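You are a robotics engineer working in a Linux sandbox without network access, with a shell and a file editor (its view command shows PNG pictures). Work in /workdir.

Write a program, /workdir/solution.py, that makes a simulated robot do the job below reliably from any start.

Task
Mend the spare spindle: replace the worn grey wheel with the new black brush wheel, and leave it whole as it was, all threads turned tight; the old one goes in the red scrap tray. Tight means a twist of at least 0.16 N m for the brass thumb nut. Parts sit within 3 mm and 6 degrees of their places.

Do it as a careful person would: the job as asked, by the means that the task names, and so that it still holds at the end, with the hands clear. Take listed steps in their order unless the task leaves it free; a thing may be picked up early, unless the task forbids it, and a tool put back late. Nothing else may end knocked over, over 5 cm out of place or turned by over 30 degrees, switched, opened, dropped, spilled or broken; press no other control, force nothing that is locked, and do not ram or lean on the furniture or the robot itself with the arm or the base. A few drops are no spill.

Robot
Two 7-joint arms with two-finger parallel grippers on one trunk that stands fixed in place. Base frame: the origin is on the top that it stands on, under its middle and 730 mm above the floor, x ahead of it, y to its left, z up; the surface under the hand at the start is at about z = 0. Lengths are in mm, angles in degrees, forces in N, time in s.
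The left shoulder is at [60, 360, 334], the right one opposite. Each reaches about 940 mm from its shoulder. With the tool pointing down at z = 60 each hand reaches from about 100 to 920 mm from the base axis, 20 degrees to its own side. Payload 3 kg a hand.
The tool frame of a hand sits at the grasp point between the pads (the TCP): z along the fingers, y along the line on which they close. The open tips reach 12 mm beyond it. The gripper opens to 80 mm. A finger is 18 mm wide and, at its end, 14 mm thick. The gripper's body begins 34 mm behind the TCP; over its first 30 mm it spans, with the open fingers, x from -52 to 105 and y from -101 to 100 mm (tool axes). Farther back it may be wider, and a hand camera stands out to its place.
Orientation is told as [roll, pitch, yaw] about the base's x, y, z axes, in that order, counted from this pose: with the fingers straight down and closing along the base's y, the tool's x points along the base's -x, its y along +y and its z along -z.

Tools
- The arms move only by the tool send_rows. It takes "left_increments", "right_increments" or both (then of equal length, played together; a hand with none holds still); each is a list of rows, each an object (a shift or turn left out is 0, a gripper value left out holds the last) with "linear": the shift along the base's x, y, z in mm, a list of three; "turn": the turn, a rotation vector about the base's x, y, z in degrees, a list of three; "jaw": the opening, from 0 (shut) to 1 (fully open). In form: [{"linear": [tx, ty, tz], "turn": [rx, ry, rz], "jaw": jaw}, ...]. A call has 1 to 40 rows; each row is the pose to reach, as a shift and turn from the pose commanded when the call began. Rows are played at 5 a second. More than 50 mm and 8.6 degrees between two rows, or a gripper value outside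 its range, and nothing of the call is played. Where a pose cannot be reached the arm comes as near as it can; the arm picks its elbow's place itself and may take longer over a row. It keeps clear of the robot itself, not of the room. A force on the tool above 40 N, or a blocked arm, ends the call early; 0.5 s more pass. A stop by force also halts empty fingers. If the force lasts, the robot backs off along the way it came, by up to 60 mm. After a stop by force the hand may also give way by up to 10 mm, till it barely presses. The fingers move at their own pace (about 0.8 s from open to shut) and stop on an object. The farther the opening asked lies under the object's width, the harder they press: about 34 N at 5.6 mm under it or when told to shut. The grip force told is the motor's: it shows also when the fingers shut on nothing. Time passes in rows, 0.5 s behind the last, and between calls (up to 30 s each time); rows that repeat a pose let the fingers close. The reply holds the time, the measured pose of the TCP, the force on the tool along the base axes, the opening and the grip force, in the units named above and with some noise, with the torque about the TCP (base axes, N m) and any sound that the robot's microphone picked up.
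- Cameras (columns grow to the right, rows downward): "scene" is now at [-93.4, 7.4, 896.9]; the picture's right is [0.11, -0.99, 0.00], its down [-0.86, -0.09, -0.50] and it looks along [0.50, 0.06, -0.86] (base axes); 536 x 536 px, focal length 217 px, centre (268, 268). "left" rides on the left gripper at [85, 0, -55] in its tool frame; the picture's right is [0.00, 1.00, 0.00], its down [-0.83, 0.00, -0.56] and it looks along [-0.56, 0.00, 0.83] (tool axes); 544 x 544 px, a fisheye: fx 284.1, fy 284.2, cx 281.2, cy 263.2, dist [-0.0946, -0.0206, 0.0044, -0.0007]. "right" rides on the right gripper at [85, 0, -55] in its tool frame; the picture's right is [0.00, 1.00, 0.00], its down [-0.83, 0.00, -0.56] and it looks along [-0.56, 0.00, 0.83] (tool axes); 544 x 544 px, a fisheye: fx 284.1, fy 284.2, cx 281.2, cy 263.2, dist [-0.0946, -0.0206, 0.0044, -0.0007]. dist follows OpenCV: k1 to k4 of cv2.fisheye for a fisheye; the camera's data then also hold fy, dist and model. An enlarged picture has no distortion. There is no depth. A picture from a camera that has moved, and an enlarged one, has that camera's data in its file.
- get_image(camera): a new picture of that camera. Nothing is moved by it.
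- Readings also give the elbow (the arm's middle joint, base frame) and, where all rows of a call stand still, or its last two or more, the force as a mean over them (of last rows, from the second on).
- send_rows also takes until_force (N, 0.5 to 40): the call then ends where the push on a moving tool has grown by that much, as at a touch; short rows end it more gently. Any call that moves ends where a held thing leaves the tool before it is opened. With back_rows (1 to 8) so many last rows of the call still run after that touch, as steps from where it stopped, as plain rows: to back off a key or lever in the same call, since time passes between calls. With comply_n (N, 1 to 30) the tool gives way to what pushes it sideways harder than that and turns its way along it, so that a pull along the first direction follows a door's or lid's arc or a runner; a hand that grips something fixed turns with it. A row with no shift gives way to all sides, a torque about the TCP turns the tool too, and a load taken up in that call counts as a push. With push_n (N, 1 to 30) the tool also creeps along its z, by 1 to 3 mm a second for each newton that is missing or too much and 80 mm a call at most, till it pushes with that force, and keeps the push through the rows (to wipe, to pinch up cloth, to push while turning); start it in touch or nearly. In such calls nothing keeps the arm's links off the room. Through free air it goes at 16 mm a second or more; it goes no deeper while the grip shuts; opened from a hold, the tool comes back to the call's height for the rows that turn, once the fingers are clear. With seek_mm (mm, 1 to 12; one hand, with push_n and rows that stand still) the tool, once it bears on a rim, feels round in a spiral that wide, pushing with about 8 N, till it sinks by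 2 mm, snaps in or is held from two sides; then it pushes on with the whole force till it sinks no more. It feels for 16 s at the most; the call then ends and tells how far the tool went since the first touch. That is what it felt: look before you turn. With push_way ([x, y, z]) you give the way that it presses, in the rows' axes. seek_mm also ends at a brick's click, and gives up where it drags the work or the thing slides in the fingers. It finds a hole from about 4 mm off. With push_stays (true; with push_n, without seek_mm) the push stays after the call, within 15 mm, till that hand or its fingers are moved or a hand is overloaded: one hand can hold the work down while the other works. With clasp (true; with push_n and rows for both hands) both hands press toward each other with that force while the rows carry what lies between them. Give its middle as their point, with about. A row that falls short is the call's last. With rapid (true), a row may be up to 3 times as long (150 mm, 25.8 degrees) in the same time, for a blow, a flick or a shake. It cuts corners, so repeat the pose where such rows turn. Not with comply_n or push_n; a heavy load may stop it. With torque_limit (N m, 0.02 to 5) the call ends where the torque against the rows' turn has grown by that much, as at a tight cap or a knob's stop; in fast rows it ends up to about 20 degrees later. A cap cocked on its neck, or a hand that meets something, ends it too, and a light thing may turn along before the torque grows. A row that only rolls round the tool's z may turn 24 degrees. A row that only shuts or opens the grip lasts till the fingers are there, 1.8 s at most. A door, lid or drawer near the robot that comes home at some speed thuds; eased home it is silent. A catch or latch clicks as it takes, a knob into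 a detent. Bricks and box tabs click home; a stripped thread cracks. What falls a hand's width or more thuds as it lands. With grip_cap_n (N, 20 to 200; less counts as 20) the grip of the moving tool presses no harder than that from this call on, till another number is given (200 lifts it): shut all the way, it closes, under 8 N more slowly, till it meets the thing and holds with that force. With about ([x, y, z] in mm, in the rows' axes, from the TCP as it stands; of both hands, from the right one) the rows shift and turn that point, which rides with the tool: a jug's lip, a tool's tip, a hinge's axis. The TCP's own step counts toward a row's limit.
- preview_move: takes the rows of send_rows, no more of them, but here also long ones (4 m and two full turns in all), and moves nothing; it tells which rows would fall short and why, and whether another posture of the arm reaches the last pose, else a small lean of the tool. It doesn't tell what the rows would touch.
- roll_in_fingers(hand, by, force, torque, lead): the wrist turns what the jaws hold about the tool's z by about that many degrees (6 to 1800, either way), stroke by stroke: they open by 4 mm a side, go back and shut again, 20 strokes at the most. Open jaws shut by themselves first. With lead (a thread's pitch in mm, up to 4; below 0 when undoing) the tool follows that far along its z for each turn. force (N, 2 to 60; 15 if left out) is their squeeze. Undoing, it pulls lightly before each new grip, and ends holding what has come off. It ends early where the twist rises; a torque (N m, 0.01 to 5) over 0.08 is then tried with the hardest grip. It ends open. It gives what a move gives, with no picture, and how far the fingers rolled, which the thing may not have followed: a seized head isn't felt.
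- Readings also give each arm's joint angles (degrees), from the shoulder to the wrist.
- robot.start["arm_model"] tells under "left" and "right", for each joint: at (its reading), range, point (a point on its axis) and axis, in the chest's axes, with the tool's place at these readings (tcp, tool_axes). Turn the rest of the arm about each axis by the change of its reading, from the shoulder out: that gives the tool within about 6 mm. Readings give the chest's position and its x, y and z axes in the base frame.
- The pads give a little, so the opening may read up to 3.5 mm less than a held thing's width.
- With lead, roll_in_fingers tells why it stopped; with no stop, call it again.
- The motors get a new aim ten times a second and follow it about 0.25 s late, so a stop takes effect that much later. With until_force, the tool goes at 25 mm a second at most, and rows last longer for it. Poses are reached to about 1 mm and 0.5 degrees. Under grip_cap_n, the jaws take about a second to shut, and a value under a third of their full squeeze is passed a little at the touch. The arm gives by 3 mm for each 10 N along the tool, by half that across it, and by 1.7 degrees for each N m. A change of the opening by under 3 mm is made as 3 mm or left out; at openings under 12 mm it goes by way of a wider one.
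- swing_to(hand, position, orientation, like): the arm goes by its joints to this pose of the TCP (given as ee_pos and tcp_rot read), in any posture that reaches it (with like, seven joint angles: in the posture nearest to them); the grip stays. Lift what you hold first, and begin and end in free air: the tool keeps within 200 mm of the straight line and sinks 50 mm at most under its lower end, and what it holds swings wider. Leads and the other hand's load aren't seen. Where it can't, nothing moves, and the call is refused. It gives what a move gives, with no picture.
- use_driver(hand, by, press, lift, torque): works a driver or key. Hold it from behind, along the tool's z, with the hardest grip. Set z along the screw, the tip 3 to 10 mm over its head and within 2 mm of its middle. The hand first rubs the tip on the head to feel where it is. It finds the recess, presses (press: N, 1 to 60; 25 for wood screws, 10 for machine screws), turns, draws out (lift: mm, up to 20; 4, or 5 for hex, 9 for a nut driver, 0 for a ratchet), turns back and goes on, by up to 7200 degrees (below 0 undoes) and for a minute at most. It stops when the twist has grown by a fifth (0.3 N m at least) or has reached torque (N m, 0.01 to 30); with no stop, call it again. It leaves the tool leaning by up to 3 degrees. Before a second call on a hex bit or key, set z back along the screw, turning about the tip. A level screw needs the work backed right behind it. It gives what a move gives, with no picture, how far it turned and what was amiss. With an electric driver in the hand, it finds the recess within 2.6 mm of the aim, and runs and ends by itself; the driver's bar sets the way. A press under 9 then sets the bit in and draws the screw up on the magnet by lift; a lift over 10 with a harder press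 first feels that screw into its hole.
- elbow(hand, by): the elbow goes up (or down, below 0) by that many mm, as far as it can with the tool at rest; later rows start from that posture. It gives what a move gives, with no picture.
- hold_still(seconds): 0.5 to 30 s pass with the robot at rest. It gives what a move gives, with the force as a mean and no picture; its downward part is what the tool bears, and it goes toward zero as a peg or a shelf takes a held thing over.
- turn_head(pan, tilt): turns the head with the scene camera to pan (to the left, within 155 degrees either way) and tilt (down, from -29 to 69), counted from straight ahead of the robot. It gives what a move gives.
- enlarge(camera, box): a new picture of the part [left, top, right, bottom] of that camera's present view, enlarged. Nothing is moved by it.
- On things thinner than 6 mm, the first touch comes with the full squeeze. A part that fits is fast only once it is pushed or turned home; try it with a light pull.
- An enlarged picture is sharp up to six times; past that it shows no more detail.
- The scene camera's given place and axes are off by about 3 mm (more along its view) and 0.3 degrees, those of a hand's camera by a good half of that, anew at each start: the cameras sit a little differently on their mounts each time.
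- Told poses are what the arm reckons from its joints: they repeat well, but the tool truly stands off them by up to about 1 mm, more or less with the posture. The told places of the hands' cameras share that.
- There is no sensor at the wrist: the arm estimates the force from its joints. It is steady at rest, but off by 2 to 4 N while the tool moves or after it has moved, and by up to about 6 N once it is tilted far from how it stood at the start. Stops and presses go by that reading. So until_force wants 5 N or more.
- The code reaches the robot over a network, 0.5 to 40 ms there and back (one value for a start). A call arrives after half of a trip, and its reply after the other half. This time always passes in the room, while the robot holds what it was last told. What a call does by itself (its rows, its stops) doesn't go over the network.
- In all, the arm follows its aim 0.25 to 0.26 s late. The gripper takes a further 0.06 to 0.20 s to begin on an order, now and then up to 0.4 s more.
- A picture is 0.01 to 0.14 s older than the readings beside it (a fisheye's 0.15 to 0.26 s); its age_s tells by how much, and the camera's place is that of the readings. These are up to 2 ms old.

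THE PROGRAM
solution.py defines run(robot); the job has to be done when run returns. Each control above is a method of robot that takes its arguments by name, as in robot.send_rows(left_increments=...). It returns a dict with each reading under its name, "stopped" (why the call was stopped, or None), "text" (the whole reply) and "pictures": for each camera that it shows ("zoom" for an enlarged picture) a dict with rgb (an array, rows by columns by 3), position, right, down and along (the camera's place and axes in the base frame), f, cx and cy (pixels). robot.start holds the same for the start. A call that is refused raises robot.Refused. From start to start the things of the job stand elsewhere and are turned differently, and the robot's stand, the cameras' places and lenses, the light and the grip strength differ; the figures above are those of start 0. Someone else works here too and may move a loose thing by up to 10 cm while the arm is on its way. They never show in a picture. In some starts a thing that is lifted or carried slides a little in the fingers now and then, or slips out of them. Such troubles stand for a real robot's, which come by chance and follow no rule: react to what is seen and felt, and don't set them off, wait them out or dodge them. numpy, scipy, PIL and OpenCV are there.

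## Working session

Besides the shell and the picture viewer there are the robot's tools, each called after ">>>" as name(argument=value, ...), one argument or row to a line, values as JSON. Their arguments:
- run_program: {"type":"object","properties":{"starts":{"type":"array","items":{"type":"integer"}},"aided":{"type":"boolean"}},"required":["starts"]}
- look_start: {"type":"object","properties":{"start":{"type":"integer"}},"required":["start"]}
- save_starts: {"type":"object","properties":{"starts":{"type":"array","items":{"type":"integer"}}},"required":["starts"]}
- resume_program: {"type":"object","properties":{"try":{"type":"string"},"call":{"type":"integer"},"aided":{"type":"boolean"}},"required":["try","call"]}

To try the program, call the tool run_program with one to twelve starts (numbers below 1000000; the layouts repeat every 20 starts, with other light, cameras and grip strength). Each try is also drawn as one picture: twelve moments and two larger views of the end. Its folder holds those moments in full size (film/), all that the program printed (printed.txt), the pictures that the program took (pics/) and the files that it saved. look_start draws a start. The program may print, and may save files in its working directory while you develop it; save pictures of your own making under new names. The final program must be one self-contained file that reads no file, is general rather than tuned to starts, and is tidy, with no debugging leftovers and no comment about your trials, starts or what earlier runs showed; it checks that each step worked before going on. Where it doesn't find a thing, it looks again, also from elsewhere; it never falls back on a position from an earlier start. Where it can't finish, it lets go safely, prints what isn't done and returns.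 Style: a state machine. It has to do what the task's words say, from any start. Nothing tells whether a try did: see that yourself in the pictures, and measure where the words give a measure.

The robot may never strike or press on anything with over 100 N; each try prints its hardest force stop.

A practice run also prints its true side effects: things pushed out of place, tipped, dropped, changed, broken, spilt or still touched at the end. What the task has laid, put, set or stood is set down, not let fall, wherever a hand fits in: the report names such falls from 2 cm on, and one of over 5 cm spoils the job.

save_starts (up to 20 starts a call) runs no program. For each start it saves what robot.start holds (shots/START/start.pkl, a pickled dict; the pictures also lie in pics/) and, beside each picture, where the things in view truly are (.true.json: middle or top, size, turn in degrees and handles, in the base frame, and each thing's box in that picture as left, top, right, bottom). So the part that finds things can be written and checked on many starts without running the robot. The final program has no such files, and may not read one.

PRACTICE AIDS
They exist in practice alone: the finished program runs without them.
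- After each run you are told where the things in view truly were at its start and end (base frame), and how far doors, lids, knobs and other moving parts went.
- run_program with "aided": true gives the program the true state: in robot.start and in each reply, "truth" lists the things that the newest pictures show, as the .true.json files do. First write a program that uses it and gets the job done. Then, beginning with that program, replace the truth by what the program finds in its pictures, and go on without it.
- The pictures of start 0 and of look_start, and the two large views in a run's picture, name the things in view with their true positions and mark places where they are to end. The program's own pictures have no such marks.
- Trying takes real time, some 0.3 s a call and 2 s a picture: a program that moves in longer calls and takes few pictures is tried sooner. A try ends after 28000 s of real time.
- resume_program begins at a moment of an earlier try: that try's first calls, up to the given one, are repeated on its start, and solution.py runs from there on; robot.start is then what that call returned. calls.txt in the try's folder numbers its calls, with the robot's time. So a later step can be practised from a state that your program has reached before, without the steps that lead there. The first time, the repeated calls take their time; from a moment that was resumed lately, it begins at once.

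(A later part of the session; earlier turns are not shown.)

>>> run_program(
  starts=[262,264,265,267,268,270,271,272,273,275,276,279],
  aided=true,
)

```text
start 262: the program ran to its end; ended at 735 s after 507 calls; force stops 0; side effects: none; picture: runs/034_start262/film.png
truly, at the start (base frame, mm): black brush wheel middle [266.0, -331.0, 15.0], turned -44.0 degrees; brown brush wheel middle [235.0, -45.0, 85.0], turned -90.0 degrees; calico mop middle [235.0, -45.0, 131.0], turned -90.0 degrees; clamp flange middle [235.0, -45.0, 151.0], turned -90.0 degrees; brass thumb nut middle [235.0, -45.0, 164.0], turned -90.0 degrees; worn grey wheel middle [235.0, -45.0, 55.0], turned -90.0 degrees; spindle scrap top [325.0, 285.0, 4.0], turned -90.0 degrees; leaflet middle [554.0, -1.0, 133.0], turned -98.0 degrees
truly, at the end (base frame, mm): black brush wheel middle [235.0, -45.0, 55.0], turned -74.0 degrees; brown brush wheel middle [236.0, -45.0, 85.0], turned -93.0 degrees; red spacer middle [235.0, -45.0, 108.0], turned -107.0 degrees; calico mop middle [235.0, -45.0, 131.0], turned -78.0 degrees; clamp flange middle [235.0, -45.0, 151.0], turned -104.0 degrees; brass thumb nut middle [235.0, -45.0, 164.0], turned -141.0 degrees; worn grey wheel middle [323.0, 284.0, 19.0], turned -135.0 degrees; spindle scrap top [325.0, 285.0, 4.0], turned -90.0 degrees
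park: forced slip clamp flange r 494 z 43
park: the calico mop slipped out
lift_off: forced slip brown brush wheel r 2 z 134
The spindle is mended.

start 264: the program ran to its end; ended at 1013 s after 734 calls; force stops 0; side effects: none; picture: runs/034_start264/film.png
truly, at the start (base frame, mm): black brush wheel middle [297.0, -279.0, 15.0], turned 45.0 degrees; brown brush wheel middle [285.0, -95.0, 85.0], turned -90.0 degrees; calico mop middle [285.0, -95.0, 131.0], turned -90.0 degrees; clamp flange middle [285.0, -95.0, 151.0], turned -90.0 degrees; brass thumb nut middle [285.0, -95.0, 164.0], turned -90.0 degrees; worn grey wheel middle [285.0, -95.0, 55.0], turned -90.0 degrees; spindle scrap top [375.0, 235.0, 4.0], turned -90.0 degrees; leaflet middle [612.0, -218.0, 133.0], turned -89.0 degrees; red scrap tray middle [375.0, 235.0, 15.0], turned -90.0 degrees
truly, at the end (base frame, mm): black brush wheel middle [285.0, -96.0, 55.0], turned 48.0 degrees; brown brush wheel middle [285.0, -95.0, 85.0], turned -78.0 degrees; calico mop middle [286.0, -95.0, 131.0], turned -104.0 degrees; clamp flange middle [285.0, -95.0, 151.0], turned -90.0 degrees; brass thumb nut middle [285.0, -95.0, 164.0], turned 128.0 degrees; worn grey wheel middle [372.0, 235.0, 19.0], turned -90.0 degrees; spindle scrap top [375.0, 235.0, 4.0], turned -90.0 degrees
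park: the brass thumb nut slipped out
lift_off: forced slip calico mop r 2 z 174
park: forced slip calico mop r 382 z 70
park: forced slip red spacer r 159 z 59
put_on: forced slip red spacer r 136 z 220
fetch: the fingers missed the red spacer
The spindle is mended.

start 265: the program ran to its end; ended at 934 s after 671 calls; force stops 0; side effects: none; picture: runs/034_start265/film.png
truly, at the start (base frame, mm): black brush wheel middle [246.0, -148.0, 15.0], turned -55.0 degrees; brown brush wheel middle [235.0, 5.0, 85.0], turned -90.0 degrees; calico mop middle [235.0, 5.0, 131.0], turned -90.0 degrees; clamp flange middle [235.0, 5.0, 151.0], turned -90.0 degrees; brass thumb nut middle [235.0, 5.0, 164.0], turned -90.0 degrees; worn grey wheel middle [235.0, 5.0, 55.0], turned -90.0 degrees; spindle scrap top [325.0, 335.0, 4.0], turned -90.0 degrees; leaflet middle [462.0, -204.0, 133.0], turned -82.0 degrees
truly, at the end (base frame, mm): black brush wheel middle [235.0, 5.0, 55.0], turned -94.0 degrees; brown brush wheel middle [235.0, 5.0, 85.0], turned 157.0 degrees; red spacer middle [235.0, 4.0, 108.0], turned -68.0 degrees; calico mop middle [235.0, 5.0, 131.0], turned -90.0 degrees; clamp flange middle [235.0, 4.0, 151.0], turned -171.0 degrees; brass thumb nut middle [235.0, 5.0, 164.0], turned -80.0 degrees; worn grey wheel middle [326.0, 336.0, 19.0], turned -30.0 degrees; spindle scrap top [325.0, 335.0, 4.0], turned -90.0 degrees
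park: forced slip brown brush wheel r 141 z 210
put_on: forced slip red spacer r 344 z 220
pick_up: forced slip red spacer r 358 z 66
put_on: forced slip red spacer r 412 z 244
The spindle is mended.

start 267: the program ran to its end; ended at 884 s after 620 calls; force stops 0; side effects: spindle worn was dropped, not set down; picture: runs/034_start267/film.png
truly, at the start (base frame, mm): black brush wheel middle [246.0, -263.0, 15.0], turned -170.0 degrees; brown brush wheel middle [285.0, -95.0, 85.0], turned -90.0 degrees; calico mop middle [285.0, -95.0, 131.0], turned -90.0 degrees; clamp flange middle [285.0, -95.0, 151.0], turned -90.0 degrees; brass thumb nut middle [285.0, -95.0, 164.0], turned -90.0 degrees; worn grey wheel middle [285.0, -95.0, 55.0], turned -90.0 degrees; spindle scrap top [375.0, 235.0, 4.0], turned -90.0 degrees; leaflet middle [521.0, -114.0, 133.0], turned -78.0 degrees
truly, at the end (base frame, mm): black brush wheel middle [285.0, -95.0, 55.0], turned -100.0 degrees; brown brush wheel middle [285.0, -95.0, 85.0], turned -75.0 degrees; calico mop middle [285.0, -94.0, 131.0], turned -80.0 degrees; clamp flange middle [285.0, -94.0, 151.0], turned -80.0 degrees; brass thumb nut middle [285.0, -95.0, 164.0], turned -140.0 degrees; worn grey wheel middle [384.0, 245.0, 19.0], turned -135.0 degrees; spindle scrap top [375.0, 235.0, 4.0], turned -90.0 degrees
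park: forced slip brown brush wheel r 169 z 211
scrap: forced slip worn grey wheel r 343 z 220
put_on: forced slip black brush wheel r 3 z 201
put_on: forced slip red spacer r 2 z 185
The spindle is mended.

start 268: the program ran to its end; ended at 750 s after 594 calls; force stops 0; side effects: spindle mop was dropped, not set down; picture: runs/034_start268/film.png
truly, at the start (base frame, mm): black brush wheel middle [275.0, -321.0, 15.0], turned 13.0 degrees; brown brush wheel middle [235.0, -45.0, 85.0], turned -90.0 degrees; calico mop middle [235.0, -45.0, 131.0], turned -90.0 degrees; clamp flange middle [235.0, -45.0, 151.0], turned -90.0 degrees; brass thumb nut middle [235.0, -45.0, 164.0], turned -90.0 degrees; worn grey wheel middle [235.0, -45.0, 55.0], turned -90.0 degrees; spindle scrap top [325.0, 285.0, 4.0], turned -90.0 degrees; leaflet middle [562.0, -111.0, 133.0], turned -91.0 degrees
truly, at the end (base frame, mm): black brush wheel middle [275.0, -321.0, 15.0], turned 13.0 degrees; brown brush wheel middle [235.0, -45.0, 85.0], turned -90.0 degrees; red spacer middle [235.0, -45.0, 108.0], turned -94.0 degrees; calico mop middle [473.0, 201.0, 15.0], turned -43.0 degrees; clamp flange middle [360.0, -145.0, 5.0], turned 180.0 degrees; brass thumb nut middle [359.0, 69.0, 9.0], turned -113.0 degrees; worn grey wheel middle [235.0, -45.0, 55.0], turned -90.0 degrees; spindle scrap top [325.0, 285.0, 4.0], turned -90.0 degrees
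park: forced slip calico mop r 124 z 210
park: forced slip calico mop r 133 z 220
park: forced slip calico mop r 343 z 220
lift_off: forced slip red spacer r 2 z 177
examine: that is not the red spacer
examine: that is not the red spacer
search: the red spacer is not seen
fetch: the fingers missed the red spacer
examine: that is not the red spacer
search: the red spacer is not seen
Not done: the black brush wheel is not on the spindle; the red spacer is not on the spindle; the calico mop is not on the spindle; the clamp flange is not on the spindle; the brass thumb nut is not on the spindle; the worn wheel is not in the tray; the nut is not tight

start 270: the program ran to its end; ended at 888 s after 650 calls; force stops 0; side effects: none; picture: runs/034_start270/film.png
truly, at the start (base frame, mm): black brush wheel middle [289.0, -499.0, 15.0], turned 14.0 degrees; brown brush wheel middle [285.0, -145.0, 85.0], turned -90.0 degrees; calico mop middle [285.0, -145.0, 131.0], turned -90.0 degrees; clamp flange middle [285.0, -145.0, 151.0], turned -90.0 degrees; brass thumb nut middle [285.0, -145.0, 164.0], turned -90.0 degrees; worn grey wheel middle [285.0, -145.0, 55.0], turned -90.0 degrees; spindle scrap top [375.0, 185.0, 4.0], turned -90.0 degrees; leaflet middle [563.0, -142.0, 133.0], turned -105.0 degrees
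truly, at the end (base frame, mm): black brush wheel middle [285.0, -145.0, 55.0], turned 43.0 degrees; brown brush wheel middle [570.0, 216.0, 15.0], turned 0.0 degrees; red spacer middle [465.0, 356.0, 8.0], turned -90.0 degrees; calico mop middle [290.0, -344.0, 15.0], turned -60.0 degrees; clamp flange middle [435.0, 22.0, 5.0], turned -33.0 degrees; brass thumb nut middle [397.0, -8.0, 9.0], turned -4.0 degrees; worn grey wheel middle [372.0, 185.0, 19.0], turned -90.0 degrees; spindle scrap top [375.0, 185.0, 4.0], turned -90.0 degrees
park: forced slip brass thumb nut r 70 z 199
park: forced slip clamp flange r 194 z 201
put_on: forced slip black brush wheel r 1 z 171
examine: no hand gets a view of the black brush wheel
fetch: the fingers missed the black brush wheel
fetch: the fingers missed the black brush wheel
fetch: the fingers missed the black brush wheel
fetch: the fingers missed the black brush wheel
fetch: the fingers missed the black brush wheel
fetch: the fingers missed the black brush wheel
fetch: the fingers missed the black brush wheel
fetch: the fingers missed the black brush wheel
Not done: the black brush wheel is not on the spindle; the brown brush wheel is not on the spindle; the red spacer is not on the spindle; the calico mop is not on the spindle; the clamp flange is not on the spindle; the brass thumb nut is not on the spindle; the nut is not tight

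start 271: the program ran to its end; ended at 1192 s after 837 calls; force stops 0; side effects: spindle nut was dropped, not set down; spindle worn was dropped, not set down; spindle brown was dropped, not set down; picture: runs/034_start271/film.png
truly, at the start (base frame, mm): black brush wheel middle [278.0, -286.0, 15.0], turned -119.0 degrees; brown brush wheel middle [285.0, -95.0, 85.0], turned -90.0 degrees; calico mop middle [285.0, -95.0, 131.0], turned -90.0 degrees; clamp flange middle [285.0, -95.0, 151.0], turned -90.0 degrees; brass thumb nut middle [285.0, -95.0, 164.0], turned -90.0 degrees; worn grey wheel middle [285.0, -95.0, 55.0], turned -90.0 degrees; spindle scrap top [375.0, 235.0, 4.0], turned -90.0 degrees; leaflet middle [577.0, -120.0, 133.0], turned -83.0 degrees
truly, at the end (base frame, mm): black brush wheel middle [285.0, -95.0, 55.0], turned -132.0 degrees; brown brush wheel middle [285.0, -95.0, 85.0], turned -127.0 degrees; calico mop middle [285.0, -95.0, 131.0], turned -110.0 degrees; clamp flange middle [285.0, -95.0, 151.0], turned -100.0 degrees; brass thumb nut middle [285.0, -95.0, 164.0], turned 45.0 degrees; worn grey wheel middle [374.0, 242.0, 19.0], turned -171.0 degrees; spindle scrap top [376.0, 247.0, 4.0], turned -94.0 degrees
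park: forced slip brown brush wheel r 289 z 217
scrap: forced slip worn grey wheel r 123 z 211
examine: that is not the worn grey wheel
start_nut: forced slip brass thumb nut r 80 z 220
fetch: the brass thumb nut slipped out
fetch: the fingers missed the brass thumb nut
park: forced slip brass thumb nut r 212 z 316
The spindle is mended.

start 272: the program ran to its end; ended at 725 s after 567 calls; force stops 0; side effects: none; picture: runs/034_start272/film.png
truly, at the start (base frame, mm): black brush wheel middle [111.0, -218.0, 15.0], turned 70.0 degrees; brown brush wheel middle [235.0, 5.0, 85.0], turned -90.0 degrees; calico mop middle [235.0, 5.0, 131.0], turned -90.0 degrees; clamp flange middle [235.0, 5.0, 151.0], turned -90.0 degrees; brass thumb nut middle [235.0, 5.0, 164.0], turned -90.0 degrees; worn grey wheel middle [235.0, 5.0, 55.0], turned -90.0 degrees; spindle scrap top [325.0, 335.0, 4.0], turned -90.0 degrees; leaflet middle [510.0, 12.0, 133.0], turned -96.0 degrees; red scrap tray middle [325.0, 335.0, 15.0], turned -90.0 degrees
truly, at the end (base frame, mm): black brush wheel middle [236.0, 5.0, 55.0], turned 40.0 degrees; brown brush wheel middle [236.0, 5.0, 85.0], turned -95.0 degrees; red spacer middle [235.0, 5.0, 108.0], turned -41.0 degrees; calico mop middle [535.0, 366.0, 15.0], turned 30.0 degrees; clamp flange middle [290.0, -301.0, 5.0], turned -30.0 degrees; brass thumb nut middle [290.0, -161.0, 9.0], turned -148.0 degrees; worn grey wheel middle [320.0, 335.0, 19.0], turned -90.0 degrees; spindle scrap top [325.0, 335.0, 4.0], turned -90.0 degrees
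park: forced slip brass thumb nut r 174 z 197
park: forced slip red spacer r 85 z 203
lift_off: the brown brush wheel slipped out
put_on: forced slip red spacer r 2 z 178
search: the red spacer is not seen
search: the red spacer is not seen
Not done: the red spacer is not on the spindle; the calico mop is not on the spindle; the clamp flange is not on the spindle; the brass thumb nut is not on the spindle; the nut is not tight

start 273: the program ran to its end; ended at 1275 s after 889 calls; force stops 0; side effects: spindle nut was dropped, not set down; picture: runs/034_start273/film.png
truly, at the start (base frame, mm): black brush wheel middle [266.0, -272.0, 15.0], turned -67.0 degrees; brown brush wheel middle [285.0, -95.0, 85.0], turned -90.0 degrees; calico mop middle [285.0, -95.0, 131.0], turned -90.0 degrees; clamp flange middle [285.0, -95.0, 151.0], turned -90.0 degrees; brass thumb nut middle [285.0, -95.0, 164.0], turned -90.0 degrees; worn grey wheel middle [285.0, -95.0, 55.0], turned -90.0 degrees; spindle scrap top [375.0, 235.0, 4.0], turned -90.0 degrees; leaflet middle [606.0, -195.0, 133.0], turned -85.0 degrees; red scrap tray middle [375.0, 235.0, 15.0], turned -90.0 degrees
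truly, at the end (base frame, mm): black brush wheel middle [285.0, -95.0, 55.0], turned -58.0 degrees; brown brush wheel middle [285.0, -95.0, 85.0], turned -43.0 degrees; calico mop middle [286.0, -95.0, 131.0], turned -72.0 degrees; clamp flange middle [286.0, -95.0, 151.0], turned -93.0 degrees; brass thumb nut middle [285.0, -95.0, 164.0], turned -7.0 degrees; worn grey wheel middle [372.0, 237.0, 19.0], turned -95.0 degrees; spindle scrap top [375.0, 235.0, 4.0], turned -90.0 degrees
park: the brass thumb nut slipped out
park: forced slip brass thumb nut r 178 z 244
park: forced slip brass thumb nut r 160 z 326
park: forced slip brass thumb nut r 283 z 244
park: forced slip brass thumb nut r 178 z 316
fetch: the brass thumb nut slipped out
park: the brass thumb nut slipped out
park: the calico mop slipped out
The spindle is mended.

start 275: the program ran to its end; ended at 712 s after 529 calls; force stops 0; side effects: spindle mop was dropped, not set down; spindle nut was dropped, not set down; spindle brown was dropped, not set down; picture: runs/034_start275/film.png
truly, at the start (base frame, mm): black brush wheel middle [272.0, -266.0, 15.0], turned 27.0 degrees; brown brush wheel middle [235.0, -45.0, 85.0], turned -90.0 degrees; calico mop middle [235.0, -45.0, 131.0], turned -90.0 degrees; clamp flange middle [235.0, -45.0, 151.0], turned -90.0 degrees; brass thumb nut middle [235.0, -45.0, 164.0], turned -90.0 degrees; worn grey wheel middle [235.0, -45.0, 55.0], turned -90.0 degrees; spindle scrap top [325.0, 285.0, 4.0], turned -90.0 degrees; leaflet middle [513.0, -53.0, 133.0], turned -92.0 degrees
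truly, at the end (base frame, mm): black brush wheel middle [235.0, -46.0, 55.0], turned -13.0 degrees; brown brush wheel middle [235.0, -45.0, 85.0], turned -163.0 degrees; red spacer middle [235.0, -45.0, 108.0], turned -90.0 degrees; calico mop middle [131.0, 95.0, 15.0], turned 38.0 degrees; clamp flange middle [290.0, 140.0, 5.0], turned -150.0 degrees; brass thumb nut middle [571.0, 424.0, 9.0], turned -168.0 degrees; worn grey wheel middle [321.0, 284.0, 19.0], turned -90.0 degrees; spindle scrap top [325.0, 285.0, 4.0], turned -90.0 degrees
park: forced slip brass thumb nut r 469 z 82
park: forced slip brass thumb nut r 471 z 268
park: forced slip brown brush wheel r 246 z 214
put_on: forced slip calico mop r 66 z 220
examine: that is not the calico mop
examine: the calico mop lies upside down
Not done: the calico mop is not on the spindle; the clamp flange is not on the spindle; the brass thumb nut is not on the spindle; the nut is not tight

start 276: the program ran to its end; ended at 824 s after 590 calls; force stops 0; side effects: spindle worn was dropped, not set down; picture: runs/034_start276/film.png
truly, at the start (base frame, mm): black brush wheel middle [234.0, -224.0, 15.0], turned 107.0 degrees; brown brush wheel middle [185.0, -45.0, 85.0], turned -90.0 degrees; calico mop middle [185.0, -45.0, 131.0], turned -90.0 degrees; clamp flange middle [185.0, -45.0, 151.0], turned -90.0 degrees; brass thumb nut middle [185.0, -45.0, 164.0], turned -90.0 degrees; worn grey wheel middle [185.0, -45.0, 55.0], turned -90.0 degrees; spindle scrap top [275.0, 285.0, 4.0], turned -90.0 degrees; leaflet middle [475.0, -213.0, 133.0], turned -85.0 degrees
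truly, at the end (base frame, mm): black brush wheel middle [185.0, -45.0, 55.0], turned 143.0 degrees; brown brush wheel middle [185.0, -46.0, 85.0], turned -90.0 degrees; red spacer middle [185.0, -46.0, 108.0], turned -73.0 degrees; calico mop middle [185.0, -45.0, 131.0], turned -80.0 degrees; clamp flange middle [185.0, -45.0, 151.0], turned -90.0 degrees; brass thumb nut middle [185.0, -45.0, 164.0], turned -112.0 degrees; worn grey wheel middle [274.0, 275.0, 19.0], turned -105.0 degrees; spindle scrap top [275.0, 285.0, 4.0], turned -90.0 degrees
park: forced slip brass thumb nut r 261 z 54
scrap: forced slip worn grey wheel r 339 z 220
pick_up: the black brush wheel slipped out
pick_up: forced slip brown brush wheel r 515 z 104
pick_up: forced slip red spacer r 353 z 66
The spindle is mended.

start 279: the program ran to its end; ended at 907 s after 668 calls; force stops 0; side effects: spindle black was dropped, not set down; spindle nut was dropped, not set down; spindle mop was dropped, not set down; picture: runs/034_start279/film.png
truly, at the start (base frame, mm): black brush wheel middle [252.0, -357.0, 15.0], turned 124.0 degrees; brown brush wheel middle [285.0, -145.0, 85.0], turned -90.0 degrees; calico mop middle [285.0, -145.0, 131.0], turned -90.0 degrees; clamp flange middle [285.0, -145.0, 151.0], turned -90.0 degrees; brass thumb nut middle [285.0, -145.0, 164.0], turned -90.0 degrees; worn grey wheel middle [285.0, -145.0, 55.0], turned -90.0 degrees; spindle scrap top [375.0, 185.0, 4.0], turned -90.0 degrees; leaflet middle [512.0, -200.0, 133.0], turned -84.0 degrees
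truly, at the end (base frame, mm): black brush wheel middle [285.0, -145.0, 55.0], turned 154.0 degrees; brown brush wheel middle [285.0, -145.0, 85.0], turned -89.0 degrees; calico mop middle [286.0, -145.0, 131.0], turned -89.0 degrees; clamp flange middle [285.0, -146.0, 151.0], turned -80.0 degrees; brass thumb nut middle [285.0, -145.0, 164.0], turned -120.0 degrees; worn grey wheel middle [374.0, 183.0, 19.0], turned -90.0 degrees; spindle scrap top [375.0, 185.0, 4.0], turned -90.0 degrees
park: forced slip brass thumb nut r 146 z 197
put_on: forced slip black brush wheel r 3 z 201
pick_up: forced slip red spacer r 301 z 133
examine: that is not the red spacer
search: the red spacer is not seen
pick_up: forced slip calico mop r 457 z 197
The spindle is mended.
```

```bash
cd /workdir; ls; ls dev; wc -l src/*.py; cat dev/build.sh; cat src/a_facts.py
```

```text
dev
pics
runs
shots
solution.py
src
start0
ana.py
build.sh
dbg.py
e1.py
e10.py
e2.py
e3.py
e4.py
e5.py
e6.py
e7.py
e8.py
e9.py
e_job_old.py
ed.py
env.py
fits.py
gdata.py
kin.py
lib.py
mont.py
nth.py
shots.py
showfit.py
sl.sh
src_014
src_015
src_029
sumlog.sh
t1.py
t234.py
t241.py
t252.py
t254.py
texp.py
tfetch.py
tfit.py
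tfit.sh
tfit2.py
tfit3.py
tgauge.py
tlevel.py
tlevel2.py
tpatch.py
tplan.py
tru.py
tsurvey.py
tsv.py
tsv2.py
x_drop.py
x_probe.py
x_slip.py
x_slip2.py
x_slip3.py
  186 src/a_facts.py
  330 src/b_vision.py
  403 src/c_plan.py
  211 src/d_hand.py
  730 src/e_job.py
 1860 total
#!/bin/bash
cd /workdir; cat src/[a-z]_*.py > solution.py
if [ "$1" = dbg ]; then cat dev/dbg.py >> solution.py; fi
python3 -c "import ast;ast.parse(open('solution.py').read())" && wc -l solution.py
"""Mend the spare spindle: the worn grey wheel goes in the scrap tray, the black one takes its place.

Lengths are in mm, angles in degrees, forces in N, and places in the robot's base frame.
"""
import itertools
from collections import Counter
from dataclasses import dataclass, field
from functools import cached_property

import cv2
import numpy as np
from scipy import ndimage, optimize, signal
from scipy.spatial.distance import cdist
from scipy.spatial.transform import Rotation


# ---------------------------------------------------------------------------- the things of the job

@dataclass(frozen=True)
class Colour:
    """A colour as logarithms of red/green, blue/green and brightness, less those of the table."""
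    mean: tuple
    spread: tuple
    glares: bool = False


TABLE = Colour((0.0, 0.0, 0.0), (0.06, 0.08, 2.0))
BRASS = Colour((0.33, -0.85, 0.1), (0.2, 0.42, 1.0), glares=True)
STEEL = Colour((0.12, 0.13, 0.6), (0.08, 0.1, 0.9), glares=True)
ZINC = Colour((0.16, 0.09, -0.35), (0.08, 0.1, 0.7), glares=True)
WOOD = Colour((0.34, -0.21, 0.22), (0.1, 0.13, 0.5), glares=True)
CALICO = Colour((0.15, 0.04, 0.48), (0.08, 0.1, 0.35), glares=True)
RED = Colour((0.64, 0.1, -0.18), (0.25, 0.15, 0.6))
BROWN_BRISTLE = Colour((0.58, -0.2, -0.8), (0.18, 0.18, 0.5))
GREY_BRISTLE = Colour((0.17, 0.07, -0.55), (0.1, 0.12, 0.5))
BLACK_BRISTLE = Colour((0.14, 0.12, -1.05), (0.12, 0.15, 0.4))

LEAN = 47.0                         # leaning so far, the hand's body passes beside the shaft
PLAIN_LEANS = (0.0, LEAN / 2, LEAN)     # for a part that lies flat
LEANS = (0.0, 25.0, 50.0, -30.0)    # for one that has fallen; the hand's body still clears the table
DISC_RADIUS, BOSS_RADIUS, BORE_RADIUS, HUB_HEIGHT = 49.0, 12.0, 6.5, 12.0


@dataclass(frozen=True)
class Part:
    """A round part with a bore. The fingers hold its hub. Under that, a wheel has a disc and the nut a boss."""
    name: str
    height: float
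    hub: float          # radius
    hub_colour: Colour
    grip: float         # height of the TCP over the part's top while it is held
    lean: float = LEAN
    disc_colour: Colour = None
    boss: bool = False

    @property
    def radius(self):
        return DISC_RADIUS if self.disc_colour else self.hub

    @property
    def reversible(self):
        return not (self.disc_colour or self.boss)

    @property
    def hub_height(self):
        return self.height if self.reversible else HUB_HEIGHT

    @property
    def bodies(self):
        """Its cylinders from the top down: radius, colour, and the depths of their faces under the top."""
        bodies = [(self.hub, self.hub_colour, 0.0, self.hub_height)]
        if self.boss:
            bodies.append((BOSS_RADIUS, self.hub_colour, HUB_HEIGHT, self.height))
        if self.disc_colour:
            bodies.append((DISC_RADIUS, self.disc_colour, HUB_HEIGHT, self.height))
            bodies.append((self.hub, self.hub_colour, self.height, self.height))
        return bodies


NUT = Part('brass thumb nut', 17.0, 17.55, BRASS, -3.0, lean=0.0, boss=True)
FLANGE = Part('clamp flange', 9.0, 24.0, STEEL, 7.5)
MOP = Part('calico mop', 30.0, 21.0, WOOD, 4.5, disc_colour=CALICO)
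SPACER = Part('red spacer', 16.0, 15.0, RED, 3.0)
BROWN = Part('brown brush wheel', 30.0, 21.0, WOOD, 4.5, disc_colour=BROWN_BRISTLE)
GREY = Part('worn grey wheel', 30.0, 21.0, ZINC, 4.5, disc_colour=GREY_BRISTLE)
BLACK = Part('black brush wheel', 30.0, 21.0, WOOD, 4.5, disc_colour=BLACK_BRISTLE)
AS_FOUND = [GREY, BROWN, SPACER, MOP, FLANGE, NUT]
MENDED = [BLACK, BROWN, SPACER, MOP, FLANGE, NUT]

SHOULDER_Z, SHAFT_TIP_Z, SHAFT_RADIUS, NUT_TOP_Z, PITCH = 40.0, 166.0, 6.0, 172.6, 1.75
PLATE_HALF, PLATE_HEIGHT = (55.0, 75.0), 16.0
TRAY_HALF, TRAY_HEIGHT, TRAY_FLOOR = 80.0, 30.0, 4.0
LEAFLET_HALF, LEAFLET_DEPTH, LEAFLET_HEIGHT, LEAFLET_SLANT = 210.0, 193.0, 265.0, 134.0

TABLE_MIDDLE = np.array([400.0, -100.0, 0.0])       # roughly
HOVER = 45.0            # over a grip, for a last look
CARRY_Z = 220.0         # a held part clears the shaft
SWING_Z = 340.0         # a swinging hand clears everything on the table


class Trouble(Exception):
    """A step did not work out as it should."""


class DeadEnd(Trouble):
    """A trouble that trying again will not cure."""


def seated_top(part):
    """Height of a part's top when it sits on the spindle."""
    if part is NUT:
        return NUT_TOP_Z
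    order = AS_FOUND if part is GREY else MENDED
    return SHOULDER_Z + sum(other.height for other in order[:order.index(part) + 1])


# ---------------------------------------------------------------------------- geometry

UP = np.array([0.0, 0.0, 1.0])
FINGERS_DOWN = np.diag([-1.0, 1.0, -1.0])


def at(xy, z):
    """Points from their places on the table and their heights."""
    xy = np.asarray(xy, float)[..., :2]
    z = np.asarray(z, float)[..., None]
    shape = np.broadcast_shapes(xy.shape[:-1], z.shape[:-1])
    return np.concatenate([np.broadcast_to(xy, shape + (2,)), np.broadcast_to(z, shape + (1,))], -1)


def heading(angle):
    """Level unit vectors."""
    angle = np.radians(angle)
    return np.stack([np.cos(angle), np.sin(angle), np.zeros_like(angle)], -1)


def tool_axes(azimuth, lean):
    """Tool axes, as columns, with the camera's side toward azimuth and the fingers leaning that way."""
    ahead, lean = heading(azimuth), np.radians(lean)
    z = ahead * np.sin(lean) - UP * np.cos(lean)
    x = ahead * np.cos(lean) + UP * np.sin(lean)
    return np.stack([x, np.cross(z, x), z], -1)


def about_up(angle):
    """The matrix of a turn round the upright."""
    return Rotation.from_euler('z', angle, degrees=True).as_matrix()


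def turn_between(start, end):
    """Rotation vectors, in degrees about the base's axes."""
    change = end @ np.swapaxes(start, -1, -2)
    return Rotation.from_matrix(change.reshape(-1, 3, 3)).as_rotvec(degrees=True).reshape(change.shape[:-1])


def grip_place(xy, azimuth, lean):
    """Where the TCP stands when the lowest corner of the pads is abreast of an axis at xy."""
    return np.asarray(xy)[..., :2] - 2.5 * lean / LEAN * heading(azimuth)[..., :2]


def lowest_grip(lean):
    """The height of the TCP at which the fingertips just clear the table."""
    return 1.5 + 12.0 * np.cos(np.radians(lean)) + 9.0 * abs(np.sin(np.radians(lean)))


def bearing(vector):
    return np.degrees(np.arctan2(vector[1], vector[0]))


def length(vectors):
    return np.linalg.norm(vectors, axis=-1)


def best_of(entries):
    """Of entries that begin with a score, the one with the highest."""
    return max(entries, key=lambda entry: entry[0])


def ranked(entries):
    """The things of (score, thing) pairs, from the highest score down."""
    return [thing for _, thing in sorted(entries, key=lambda entry: -entry[0])]


def wrapped(angle):
    return (angle + 180.0) % 360.0 - 180.0
```

```bash
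cd /workdir; cat src/e_job.py | head -420
```

```text
# ---------------------------------------------------------------------------- the job

class Job:
    """The state machine. Each state is a method that does one step, checks it, and returns the next state."""

    SURE, GAUGED, FITTED = 0.45, 0.5, 0.55      # least scores of a thing spotted, a top gauged and a pose fitted
    MOST_TROUBLES, MOST_STEPS = 7, 200
    STROKE, TWIST, AJAR = 270.0, 0.3, 0.65

    def __init__(self, robot):
        self.link, self.bench = Link(robot), Bench()
        self.planner = Planner(robot.start, self.bench)
        self.hands = {side: Hand(self.link, side, arm) for side, arm in self.planner.arms.items()}
        self.main = self.hand = self.hands['left']
        self.part = None                # the part that is being dealt with
        self.lie = None                 # of that part, if it has fallen: where to grip it, and its axis
        self.stance = {}                # at the spindle, by lean
        self.axis = {}                  # the shaft's, as the main hand sees it, by lean
        self.surveyed = self.laid_out = self.scrapped = self.tight = self.inspected = False
        self.troubles = Counter()
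        self.setbacks = 0               # how often the present step has gone wrong

    def run(self):
        state = self.choose
        for _ in range(self.MOST_STEPS):
            step = state, self.part
            self.setbacks = self.troubles[step]
            try:
                state = state()
            except (Trouble, ValueError, cv2.error) as trouble:
                print(f'{state.__name__}: {trouble}')
                self.troubles[step] += 1
                hopeless = isinstance(trouble, DeadEnd) or self.troubles[step] > self.MOST_TROUBLES
                state = None if hopeless else self.recover
            if state is None:
                break
        self.finish()

    def choose(self):
        """Picks the next step from what is where."""
        bench, stack, hand = self.bench, self.bench.stack, self.hand
        if hand.held is GREY and self.surveyed and hand.firm:
            return self.scrap
        if hand.held:
            due = self.scrapped and not bench.hemmed_in and stack + [hand.held] == MENDED[:len(stack) + 1]
            if not (due and hand is self.main and hand.lean == hand.held.lean and hand.firm):
                return self.park
            return self.start_nut if hand.held is NUT else self.put_on
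        if not self.surveyed:
            return self.survey
        if not self.axis:
            return self.sight_shaft
        for part in [BLACK] + AS_FOUND:
            unsure = part not in bench.loose or part in bench.fallen
            if unsure and part not in stack and not (stack and part in bench.hemmed_in):
                self.part = part
                return self.examine if part in bench.loose else self.search
        if not self.laid_out and BLACK not in bench.hemmed_in:
            self.part = BLACK
            return self.lay_out
        if stack != MENDED[:len(stack)] or bench.hemmed_in:
            self.part = stack[-1]
            return self.undo_nut if self.part is NUT else self.take_off
        if stack != MENDED or not self.scrapped:
            self.part = MENDED[len(stack)] if self.scrapped else GREY
            return self.pick_up
        if not self.tight:
            return self.tighten
        return None if self.inspected else self.inspect

    # ---- getting about

    def swing(self, hand, goal):
        """Swings a hand to a posture by a clear route. Tells whether it got there."""
        hand.rise()
        if hand.aim[2] < SWING_Z - 5.0 and self.bench.mapped and not hand.can_follow(at(hand.aim, SWING_Z)):
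            hand.travel(at((hand.aim[:2] + self.bench.middle) / 2, hand.aim[2]))
        hand.rise(SWING_Z)
        load = hand.held.radius if hand.held else 0.0
        route = self.planner.route(hand.side, hand.joints, goal, load) if self.bench.mapped else [goal]
        for posture in route or []:
            before, held = hand.joints, hand.held
            try:
                if not hand.swing(posture):
                    hand.swing(before)
                    return False
            except Trouble:
                if hand.held is not held:
                    raise
                return False
        return bool(route)

    def rest_arms(self, but=None):
        """Takes the arms out of each other's way, and out of the head camera's view of the table."""
        for hand in self.hands.values():
            if hand is not but and not hand.resting and not self.swing(hand, Arm.REST):
                hand.travel(at(0.8 * hand.aim[:2] + 0.2 * hand.arm.shoulder + [30.0, 0.0], hand.aim[2] + 80.0))
                if not self.swing(hand, Arm.REST):
                    raise Trouble(f'the {hand.side} arm does not get to its rest')

    def stand(self, stances, xy, z):
        """Takes up the first stance from which the robot agrees to come down to z, and waits at CARRY_Z."""
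        first = 3 * self.setbacks % max(1, len(stances))
        stances = stances[first:] + stances[:first]
        for stance in stances[:3] + stances[3:33:3]:
            hand = self.hands[stance.side]
            self.rest_arms(but=hand)
            self.hand = hand
            if self.swing(hand, stance.joints):
                hand.adopt(stance)
                low = hand.place_for(xy, max(z, lowest_grip(stance.lean)))
                way = [at(stance.place, CARRY_Z), at(low, min(z + HOVER, CARRY_Z)), low]
                if hand.can_follow(*way):
                    hand.travel(way[0], jaw=None if hand.held else 1.0)
                    return stance
        raise Trouble('no stance reaches the place')

    def stand_at_spindle(self, lean):
        """Brings the main hand over the shaft, in the same stance each time for a lean."""
        low = seated_top(BLACK) + BLACK.grip if lean else NUT_TOP_Z + NUT.grip
        stances = [self.stance[lean]] if lean in self.stance else self.planner.stances(
            ['left'], self.bench.spindle, low, [lean], ('spindle',), turn=0.0 if lean else self.STROKE)
        self.stance[lean] = self.stand(stances, self.axis.get(lean, self.bench.spindle), low)

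    def stand_to_see(self, point, part):
        """Brings a hand to where its camera has a free view of a point. Tells whether there is such a stance."""
        for share in (0.0, 0.25, 0.5):
            place = point[:2] + share * (self.bench.middle - point[:2])
            stances = [stance for stance in self.planner.stances(self.hands, place, CARRY_Z, [LEAN / 2])
                       if self.planner.sight(stance.place, stance.azimuth, stance.lean, point, part).any()]
            if stances:
                self.stand(stances, place, CARRY_Z)
                return True
        return False

    def carry_to(self, options, z):
        """Goes to the first (place, azimuth) at which the robot agrees to lower the hand to z and to raise it."""
        hand = self.hand
        for place, azimuth in itertools.islice(options, 12 if hand.square else 0):
            goal = grip_place(place, azimuth, hand.lean)
            if hand.can_follow((at(goal, CARRY_Z), azimuth), at(goal, z), at(goal, SWING_Z)):
                hand.travel((at(goal, CARRY_Z), azimuth))
                return place
        return None

    def carry_to_free_place(self, lean, later_leans):
        """Brings the held part, at this lean, over a place where the main hand can take it at one of the others."""
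        hand, part = self.hand, self.hand.held
        z = max(part.height + part.grip, lowest_grip(lean))

        def handy(xy):
            if part is GREY or (hand is self.main and lean in later_leans):
                return True
            stances = self.main_stances(part, at(xy, part.height), later_leans)
            return sum(stance.ease > 1.5 * Planner.FAIR_EASE for stance in stances) > 2

        if lean == hand.lean:
            options = self.planner.parkings(hand.stance, part)
            options = options[:3] + options[3::max(5, len(options) // 40)]
            place = self.carry_to((option for option in options if handy(option[0])), z)
            if place is not None:
                return place
        for place in self.planner.free_places(part)[0][::2]:
            stances = self.planner.stances([hand.side], place, z, [lean], (part,), hand.joints)
            if len(stances) > 2 and handy(place):
                hand.way_out = self.stand(stances, place, z).place
                hand.travel(hand.place_for(place, z + 2.0 * HOVER))
                return place
        return None

    def way_to_spindle(self, stance, part):
        """For carrying a part over the shaft, with the hand facing as it has to: the best azimuth and its ease."""
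        facing = self.stance[part.lean].azimuth + self.STROKE * (part is NUT)
        azimuths = stance.azimuth + wrapped(facing - stance.azimuth) + np.array([0.0, -360.0, 360.0])
        ease = self.planner.carries(stance, part, np.tile(self.axis[part.lean], (3, 1)), azimuths,
                                    seated_top(part) + part.grip, ('spindle',))
        return azimuths[ease.argmax()], ease.max()

    def main_stances(self, part, top, leans):
        """Stances in which the main hand takes a loose part with ease, the best first."""
        stances = self.planner.stances(['left'], top, top[2] + part.grip, leans, (part,),
                                       self.stance[part.lean].joints)
        return [stance for stance in stances if stance.ease > Planner.FAIR_EASE]

    def grasp(self, point, axis=None):
        """Comes down on a loose part from just over it, takes it and lifts it a little."""
        hand, part = self.hand, self.part
        z = max(point[2], lowest_grip(hand.lean))
        self.bench.mark(part, fallen=True)
        hand.travel(hand.place_for(point, z + (25.0 if axis is None else HOVER)))
        if hand.lower_to(z) > z + (3.0 if axis is None else 7.0):
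            raise Trouble(f'the fingers met something beside the {part.name}')
        hand.shut_on(part, axis)
        hand.held, top = part, self.bench.loose.pop(part)
        if not hand.slide(hand.aim[2] + 25.0):
            hand.set_jaw(1.0)
            self.bench.loose[part] = top
            raise Trouble(f'the {part.name} is caught')
        self.bench.mark(part, fallen=not hand.firm)

    def set_down(self, floor):
        """Lowers the held part till it stands, lets go and rises. Tells whether it got down to the floor."""
        hand, part = self.hand, self.hand.held
        z = floor + (max(part.height + part.grip, lowest_grip(hand.lean)) if hand.firm else lowest_grip(hand.lean))
        slack = 13.0 if hand.firm else part.radius + 10.0
        hand.travel(at(hand.aim, z + max(HOVER, slack + 15.0)))
        down = hand.lower_to(z - 0.5) < z + slack
        if down:
            hand.set_jaw(1.0)
        hand.rise()
        return down

    # ---- looking

    def gauge(self, part, guess, reach, rises=(0.0,), bore=True):
        """Looks closely at a part's top: the view and the top's middle, or None for that."""
        view = self.hand.look(guess, part.hub + reach + 6.0)
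        share, top = gauge_top(view, part, guess, reach, rises, bore)
        return view, top if share > self.GAUGED else None

    def gauge_nut(self):
        """The height of the top of the nut on its thread."""
        _, top = self.gauge(NUT, at(self.axis[NUT.lean], NUT_TOP_Z), 5.0, np.arange(-2.0, 13.0, 2.0))
        if top is None or length(top[:2] - self.axis[NUT.lean]) > 4.0:
            raise Trouble('the nut is not seen on the shaft')
        return top[2]

    def overviews(self):
        """The whole table as each camera sees it while the arms rest."""
        self.rest_arms()
        self.link.call('turn_head', pan=0.0, tilt=66.0)
        self.link.call('hold_still', seconds=0.5)
        return {camera: View(self.link.picture(camera)) for camera in ('scene', 'right', 'left')}

    def tiles(self, overviews):
        """Enlarged pieces of the overviews, each with its centre and reach."""
        for (camera, whole), y in itertools.product(overviews.items(), (-130.0, 260.0, -480.0)):
            centre = np.array([330.0, y, 0.0])
            yield View(self.link.picture(camera, whole.box_round(centre, 300.0))), centre, 400.0

    def search_views(self):
        """Views of the table, each with its centre and reach: under the hand, from above, then piece by piece."""
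        bench = self.bench
        if not self.hand.resting:
            here = at(self.hand.aim, 0.0)
            yield self.hand.look(here, 180.0), here, 150.0
        yield from self.tiles(self.overviews())
        for index, x in enumerate((240.0, 480.0)):
            for y in np.linspace(bench.left_edge - 130.0, bench.right_edge + 130.0, 5)[::(-1) ** index]:
                centre = np.array([x, y, 0.0])
                if self.stand_to_see(centre, self.part):
                    yield self.hand.look(centre, 230.0), centre, 220.0

    def vacant(self, part, view, but=()):
        """A test of the points at which this view would show nothing known, so that the part may be there."""
        bench = self.bench
        others = [top for other, top in bench.loose.items() if other is not part]
        others += [place for other, place in bench.false_leads if other is part]

        def test(points):
            return np.all([bench.off_room(at(points, 0.0)) > -10.0,
                           self.planner.sight_gap(view.position, points, (part, *but)) > 3.0]
                          + [length(points[..., :2] - place[:2]) > 25.0 for place in others], 0)

        return test

    def spot_flat(self, part, view, centre, reach, floors=(0.0,), but=('tray',)):
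        """Notes where a part lies, if the view shows it flat within reach of the centre, at one of these levels."""
        vacant = self.vacant(part, view, but)
        score, top = max((spot_part(view, part, at(centre, floor + part.height), reach, vacant) for floor in floors),
                         key=lambda entry: entry[0] - 0.002 * entry[1][2])
        if score > self.SURE:
            self.bench.loose[part] = top
        return score > self.SURE

    def spot_anyhow(self, part, view, centre, reach):
        """Notes where a part seems to lie, if the view shows a patch like it within reach of the centre."""
        bench, vacant = self.bench, self.vacant(part, view)

        def bare(points):
            return vacant(points) & (bench.beyond_tray(points) > 4.0) & (bench.off_leaflet(points) > 15.0)

        score, middle = spot_patch(view, part, at(centre, part.radius / 2), reach, bare)
        if score > self.SURE:
            bench.loose[part] = middle
        return score > self.SURE

    def see_loose(self, part, reach=130.0):
        """Looks for a part round the place where it was last known. Tells how far from there it is."""
        known = self.bench.loose.pop(part)
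        view, floor = self.hand.look(known, reach + 30.0), known[2] - part.height
        if not self.spot_flat(part, view, known, reach, {0.0, floor}):
            raise Trouble(f'the {part.name} is not where it was')
        return length(self.bench.loose[part] - known)

    def see_tray(self):
        """Looks for the tray round the place where it was last known. Tells how far from there it is."""
        known = at(self.bench.tray, TRAY_HEIGHT - 5.0)
        score, tray, yaw = spot_tray(self.hand.look(known), known, 130.0)
        if score < 0.35:
            self.surveyed = False
            raise Trouble('the scrap tray is not where it was')
        self.bench.tray, self.bench.tray_yaw = tray[:2], yaw
        return length(tray - known)

    def spot_on_spindle(self, part):
        """Notes where a part lies, if a look at the spindle shows it there."""
        self.stand_at_spindle(part.lean)
        seat = at(self.axis[part.lean], self.bench.top_of_stack())
        return self.spot_flat(part, self.hand.look(seat, 90.0), seat, 55.0, self.bench.perches(), ('spindle',))

    def look_round(self, part):
        """Looks closely at a loose part from three sides, for its top and its axis."""
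        bench, point = self.bench, self.bench.loose[part]
        if not self.stand_to_see(point, part):
            raise Trouble(f'no hand gets a view of the {part.name}')
        if bench.on_spindle(point):
            floors = bench.perches()
        else:
            shot = self.hand.look(point, part.radius + 130.0), point, 110.0
            if self.spot_anyhow(part, *shot) or self.spot_flat(part, *shot):
                point = bench.loose[part]
            point, floors = at(point, part.radius / 2), (0.0, PLATE_HEIGHT)
        views = [self.hand.look(point, part.radius + 40.0)]
        for _ in range(2):
            eyes = [view.position for view in views]
            self.carry_to(self.planner.lookouts(self.hand.stance, part, point, eyes), CARRY_Z)
            views.append(self.hand.look(point, part.radius + 40.0))
        score, top, axis = fit_pose(views, part, point, floors)
        if score < (0.8 if part.disc_colour else 1.0) * self.FITTED:
            raise Trouble(f'that is not the {part.name}')
        return top, axis

    # ---- states that find things

    def survey(self):
        """Finds the table, the leaflet, the tray, the spindle and the new wheel, with all three cameras."""
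        bench, overviews = self.bench, self.overviews()
        views = list(overviews.values())
        bench.far_edge, bench.left_edge, bench.right_edge = edges = spot_edges(views)
        if edges[0] < 400.0 or edges[1] - edges[2] < 600.0:
            raise Trouble('the table is not seen')
        bench.leaflet, bench.leaflet_yaw = spot_leaflet(views, edges)
        score, tray, yaw = best_of(spot_tray(view, at(TABLE_MIDDLE, TRAY_HEIGHT / 2), 700.0) for view in views)
        if score < self.SURE:
            raise Trouble('the scrap tray is not seen')
        bench.tray, bench.tray_yaw = tray[:2], yaw
        if not self.axis:
            tiles = list(self.tiles(overviews))
            score, top = best_of(spot_spindle(*tile, lambda points: bench.off_room(at(points, 0.0)) > 30.0)
                                 for tile in tiles)
            if score < self.SURE:
                raise Trouble('the spindle is not seen')
            bench.spindle, self.stance = top[:2], {}
            for tile in tiles:
                if self.spot_flat(BLACK, *tile):
                    break
        self.surveyed = True
        return self.choose

    def sight_shaft(self):
        """Looks at the nut from several sides, for the shaft's axis and for the camera's place on the hand."""
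        hand, bench = self.main, self.bench
        hand.camera_shift, self.surveyed = np.zeros(3), False
        self.stand_at_spindle(NUT.lean)
        view, top = self.gauge(NUT, at(bench.spindle, NUT_TOP_Z), 28.0, (-4.0, 0.0, 4.0))
        if top is None:
            raise Trouble('the nut is not seen')
        bench.spindle = along_ray(view, top, NUT_TOP_Z)[:2]
        sightings = []
        for height, turn in ((60.0, 0.0), (60.0, 180.0), (18.0, 0.0), (18.0, -180.0)):
            if turn:
                hand.roll(turn)
            else:
                hand.travel(at(bench.spindle, NUT_TOP_Z + height))
            view, top = self.gauge(NUT, at(bench.spindle, NUT_TOP_Z), 16.0, (-6.0, -3.0, 0.0, 3.0, 6.0))
            if top is None:
                raise Trouble('the nut is not seen')
            sightings.append((view, hand.tool, top))
        bench.spindle, hand.camera_shift = sight_axis(sightings)
        self.stand_at_spindle(LEAN)
        hand.travel(hand.place_for(bench.spindle, NUT_TOP_Z + 20.0))
        view, top = self.gauge(NUT, at(bench.spindle, NUT_TOP_Z), 6.0)
        if top is None or length(top - at(bench.spindle, NUT_TOP_Z)) > 4.0:
            raise Trouble('the views of the nut disagree')
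        self.axis = {NUT.lean: bench.spindle, LEAN: along_ray(view, top, NUT_TOP_Z)[:2]}
        self.surveyed = True
        return self.choose

    def lay_out(self):
        """Sees to it that the main hand can take the new wheel, and keeps the room for that free."""
        top = self.bench.loose[BLACK]
        stances = self.main_stances(BLACK, top, [BLACK.lean])
        if not stances:
            return self.pick_up
        azimuth = stances[0].azimuth
        self.bench.kept = [top - 75.0 * heading(azimuth) + side * heading(azimuth + 90.0) for side in (-55.0, 55.0)]
        self.laid_out = True
        return self.choose

    # ---- states that take the spindle apart

    def undo_nut(self):
        """Turns the nut up its thread, stroke by stroke, till a light pull lifts it."""
        hand, rise = self.main, PITCH * self.STROKE / 360.0
        top = self.reach_for_nut()
        while top < SHAFT_TIP_Z + NUT.height + 3.0:
            hand.shut_on(NUT)
            if self.nut_lifts(top):
                return self.lift_off
            self.turn_nut(self.STROKE, rise)
            top += rise
            if self.nut_lifts(top):
                return self.lift_off
            hand.set_jaw(self.AJAR)
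            hand.roll(-self.STROKE)
        raise Trouble('the nut has not come free')
```

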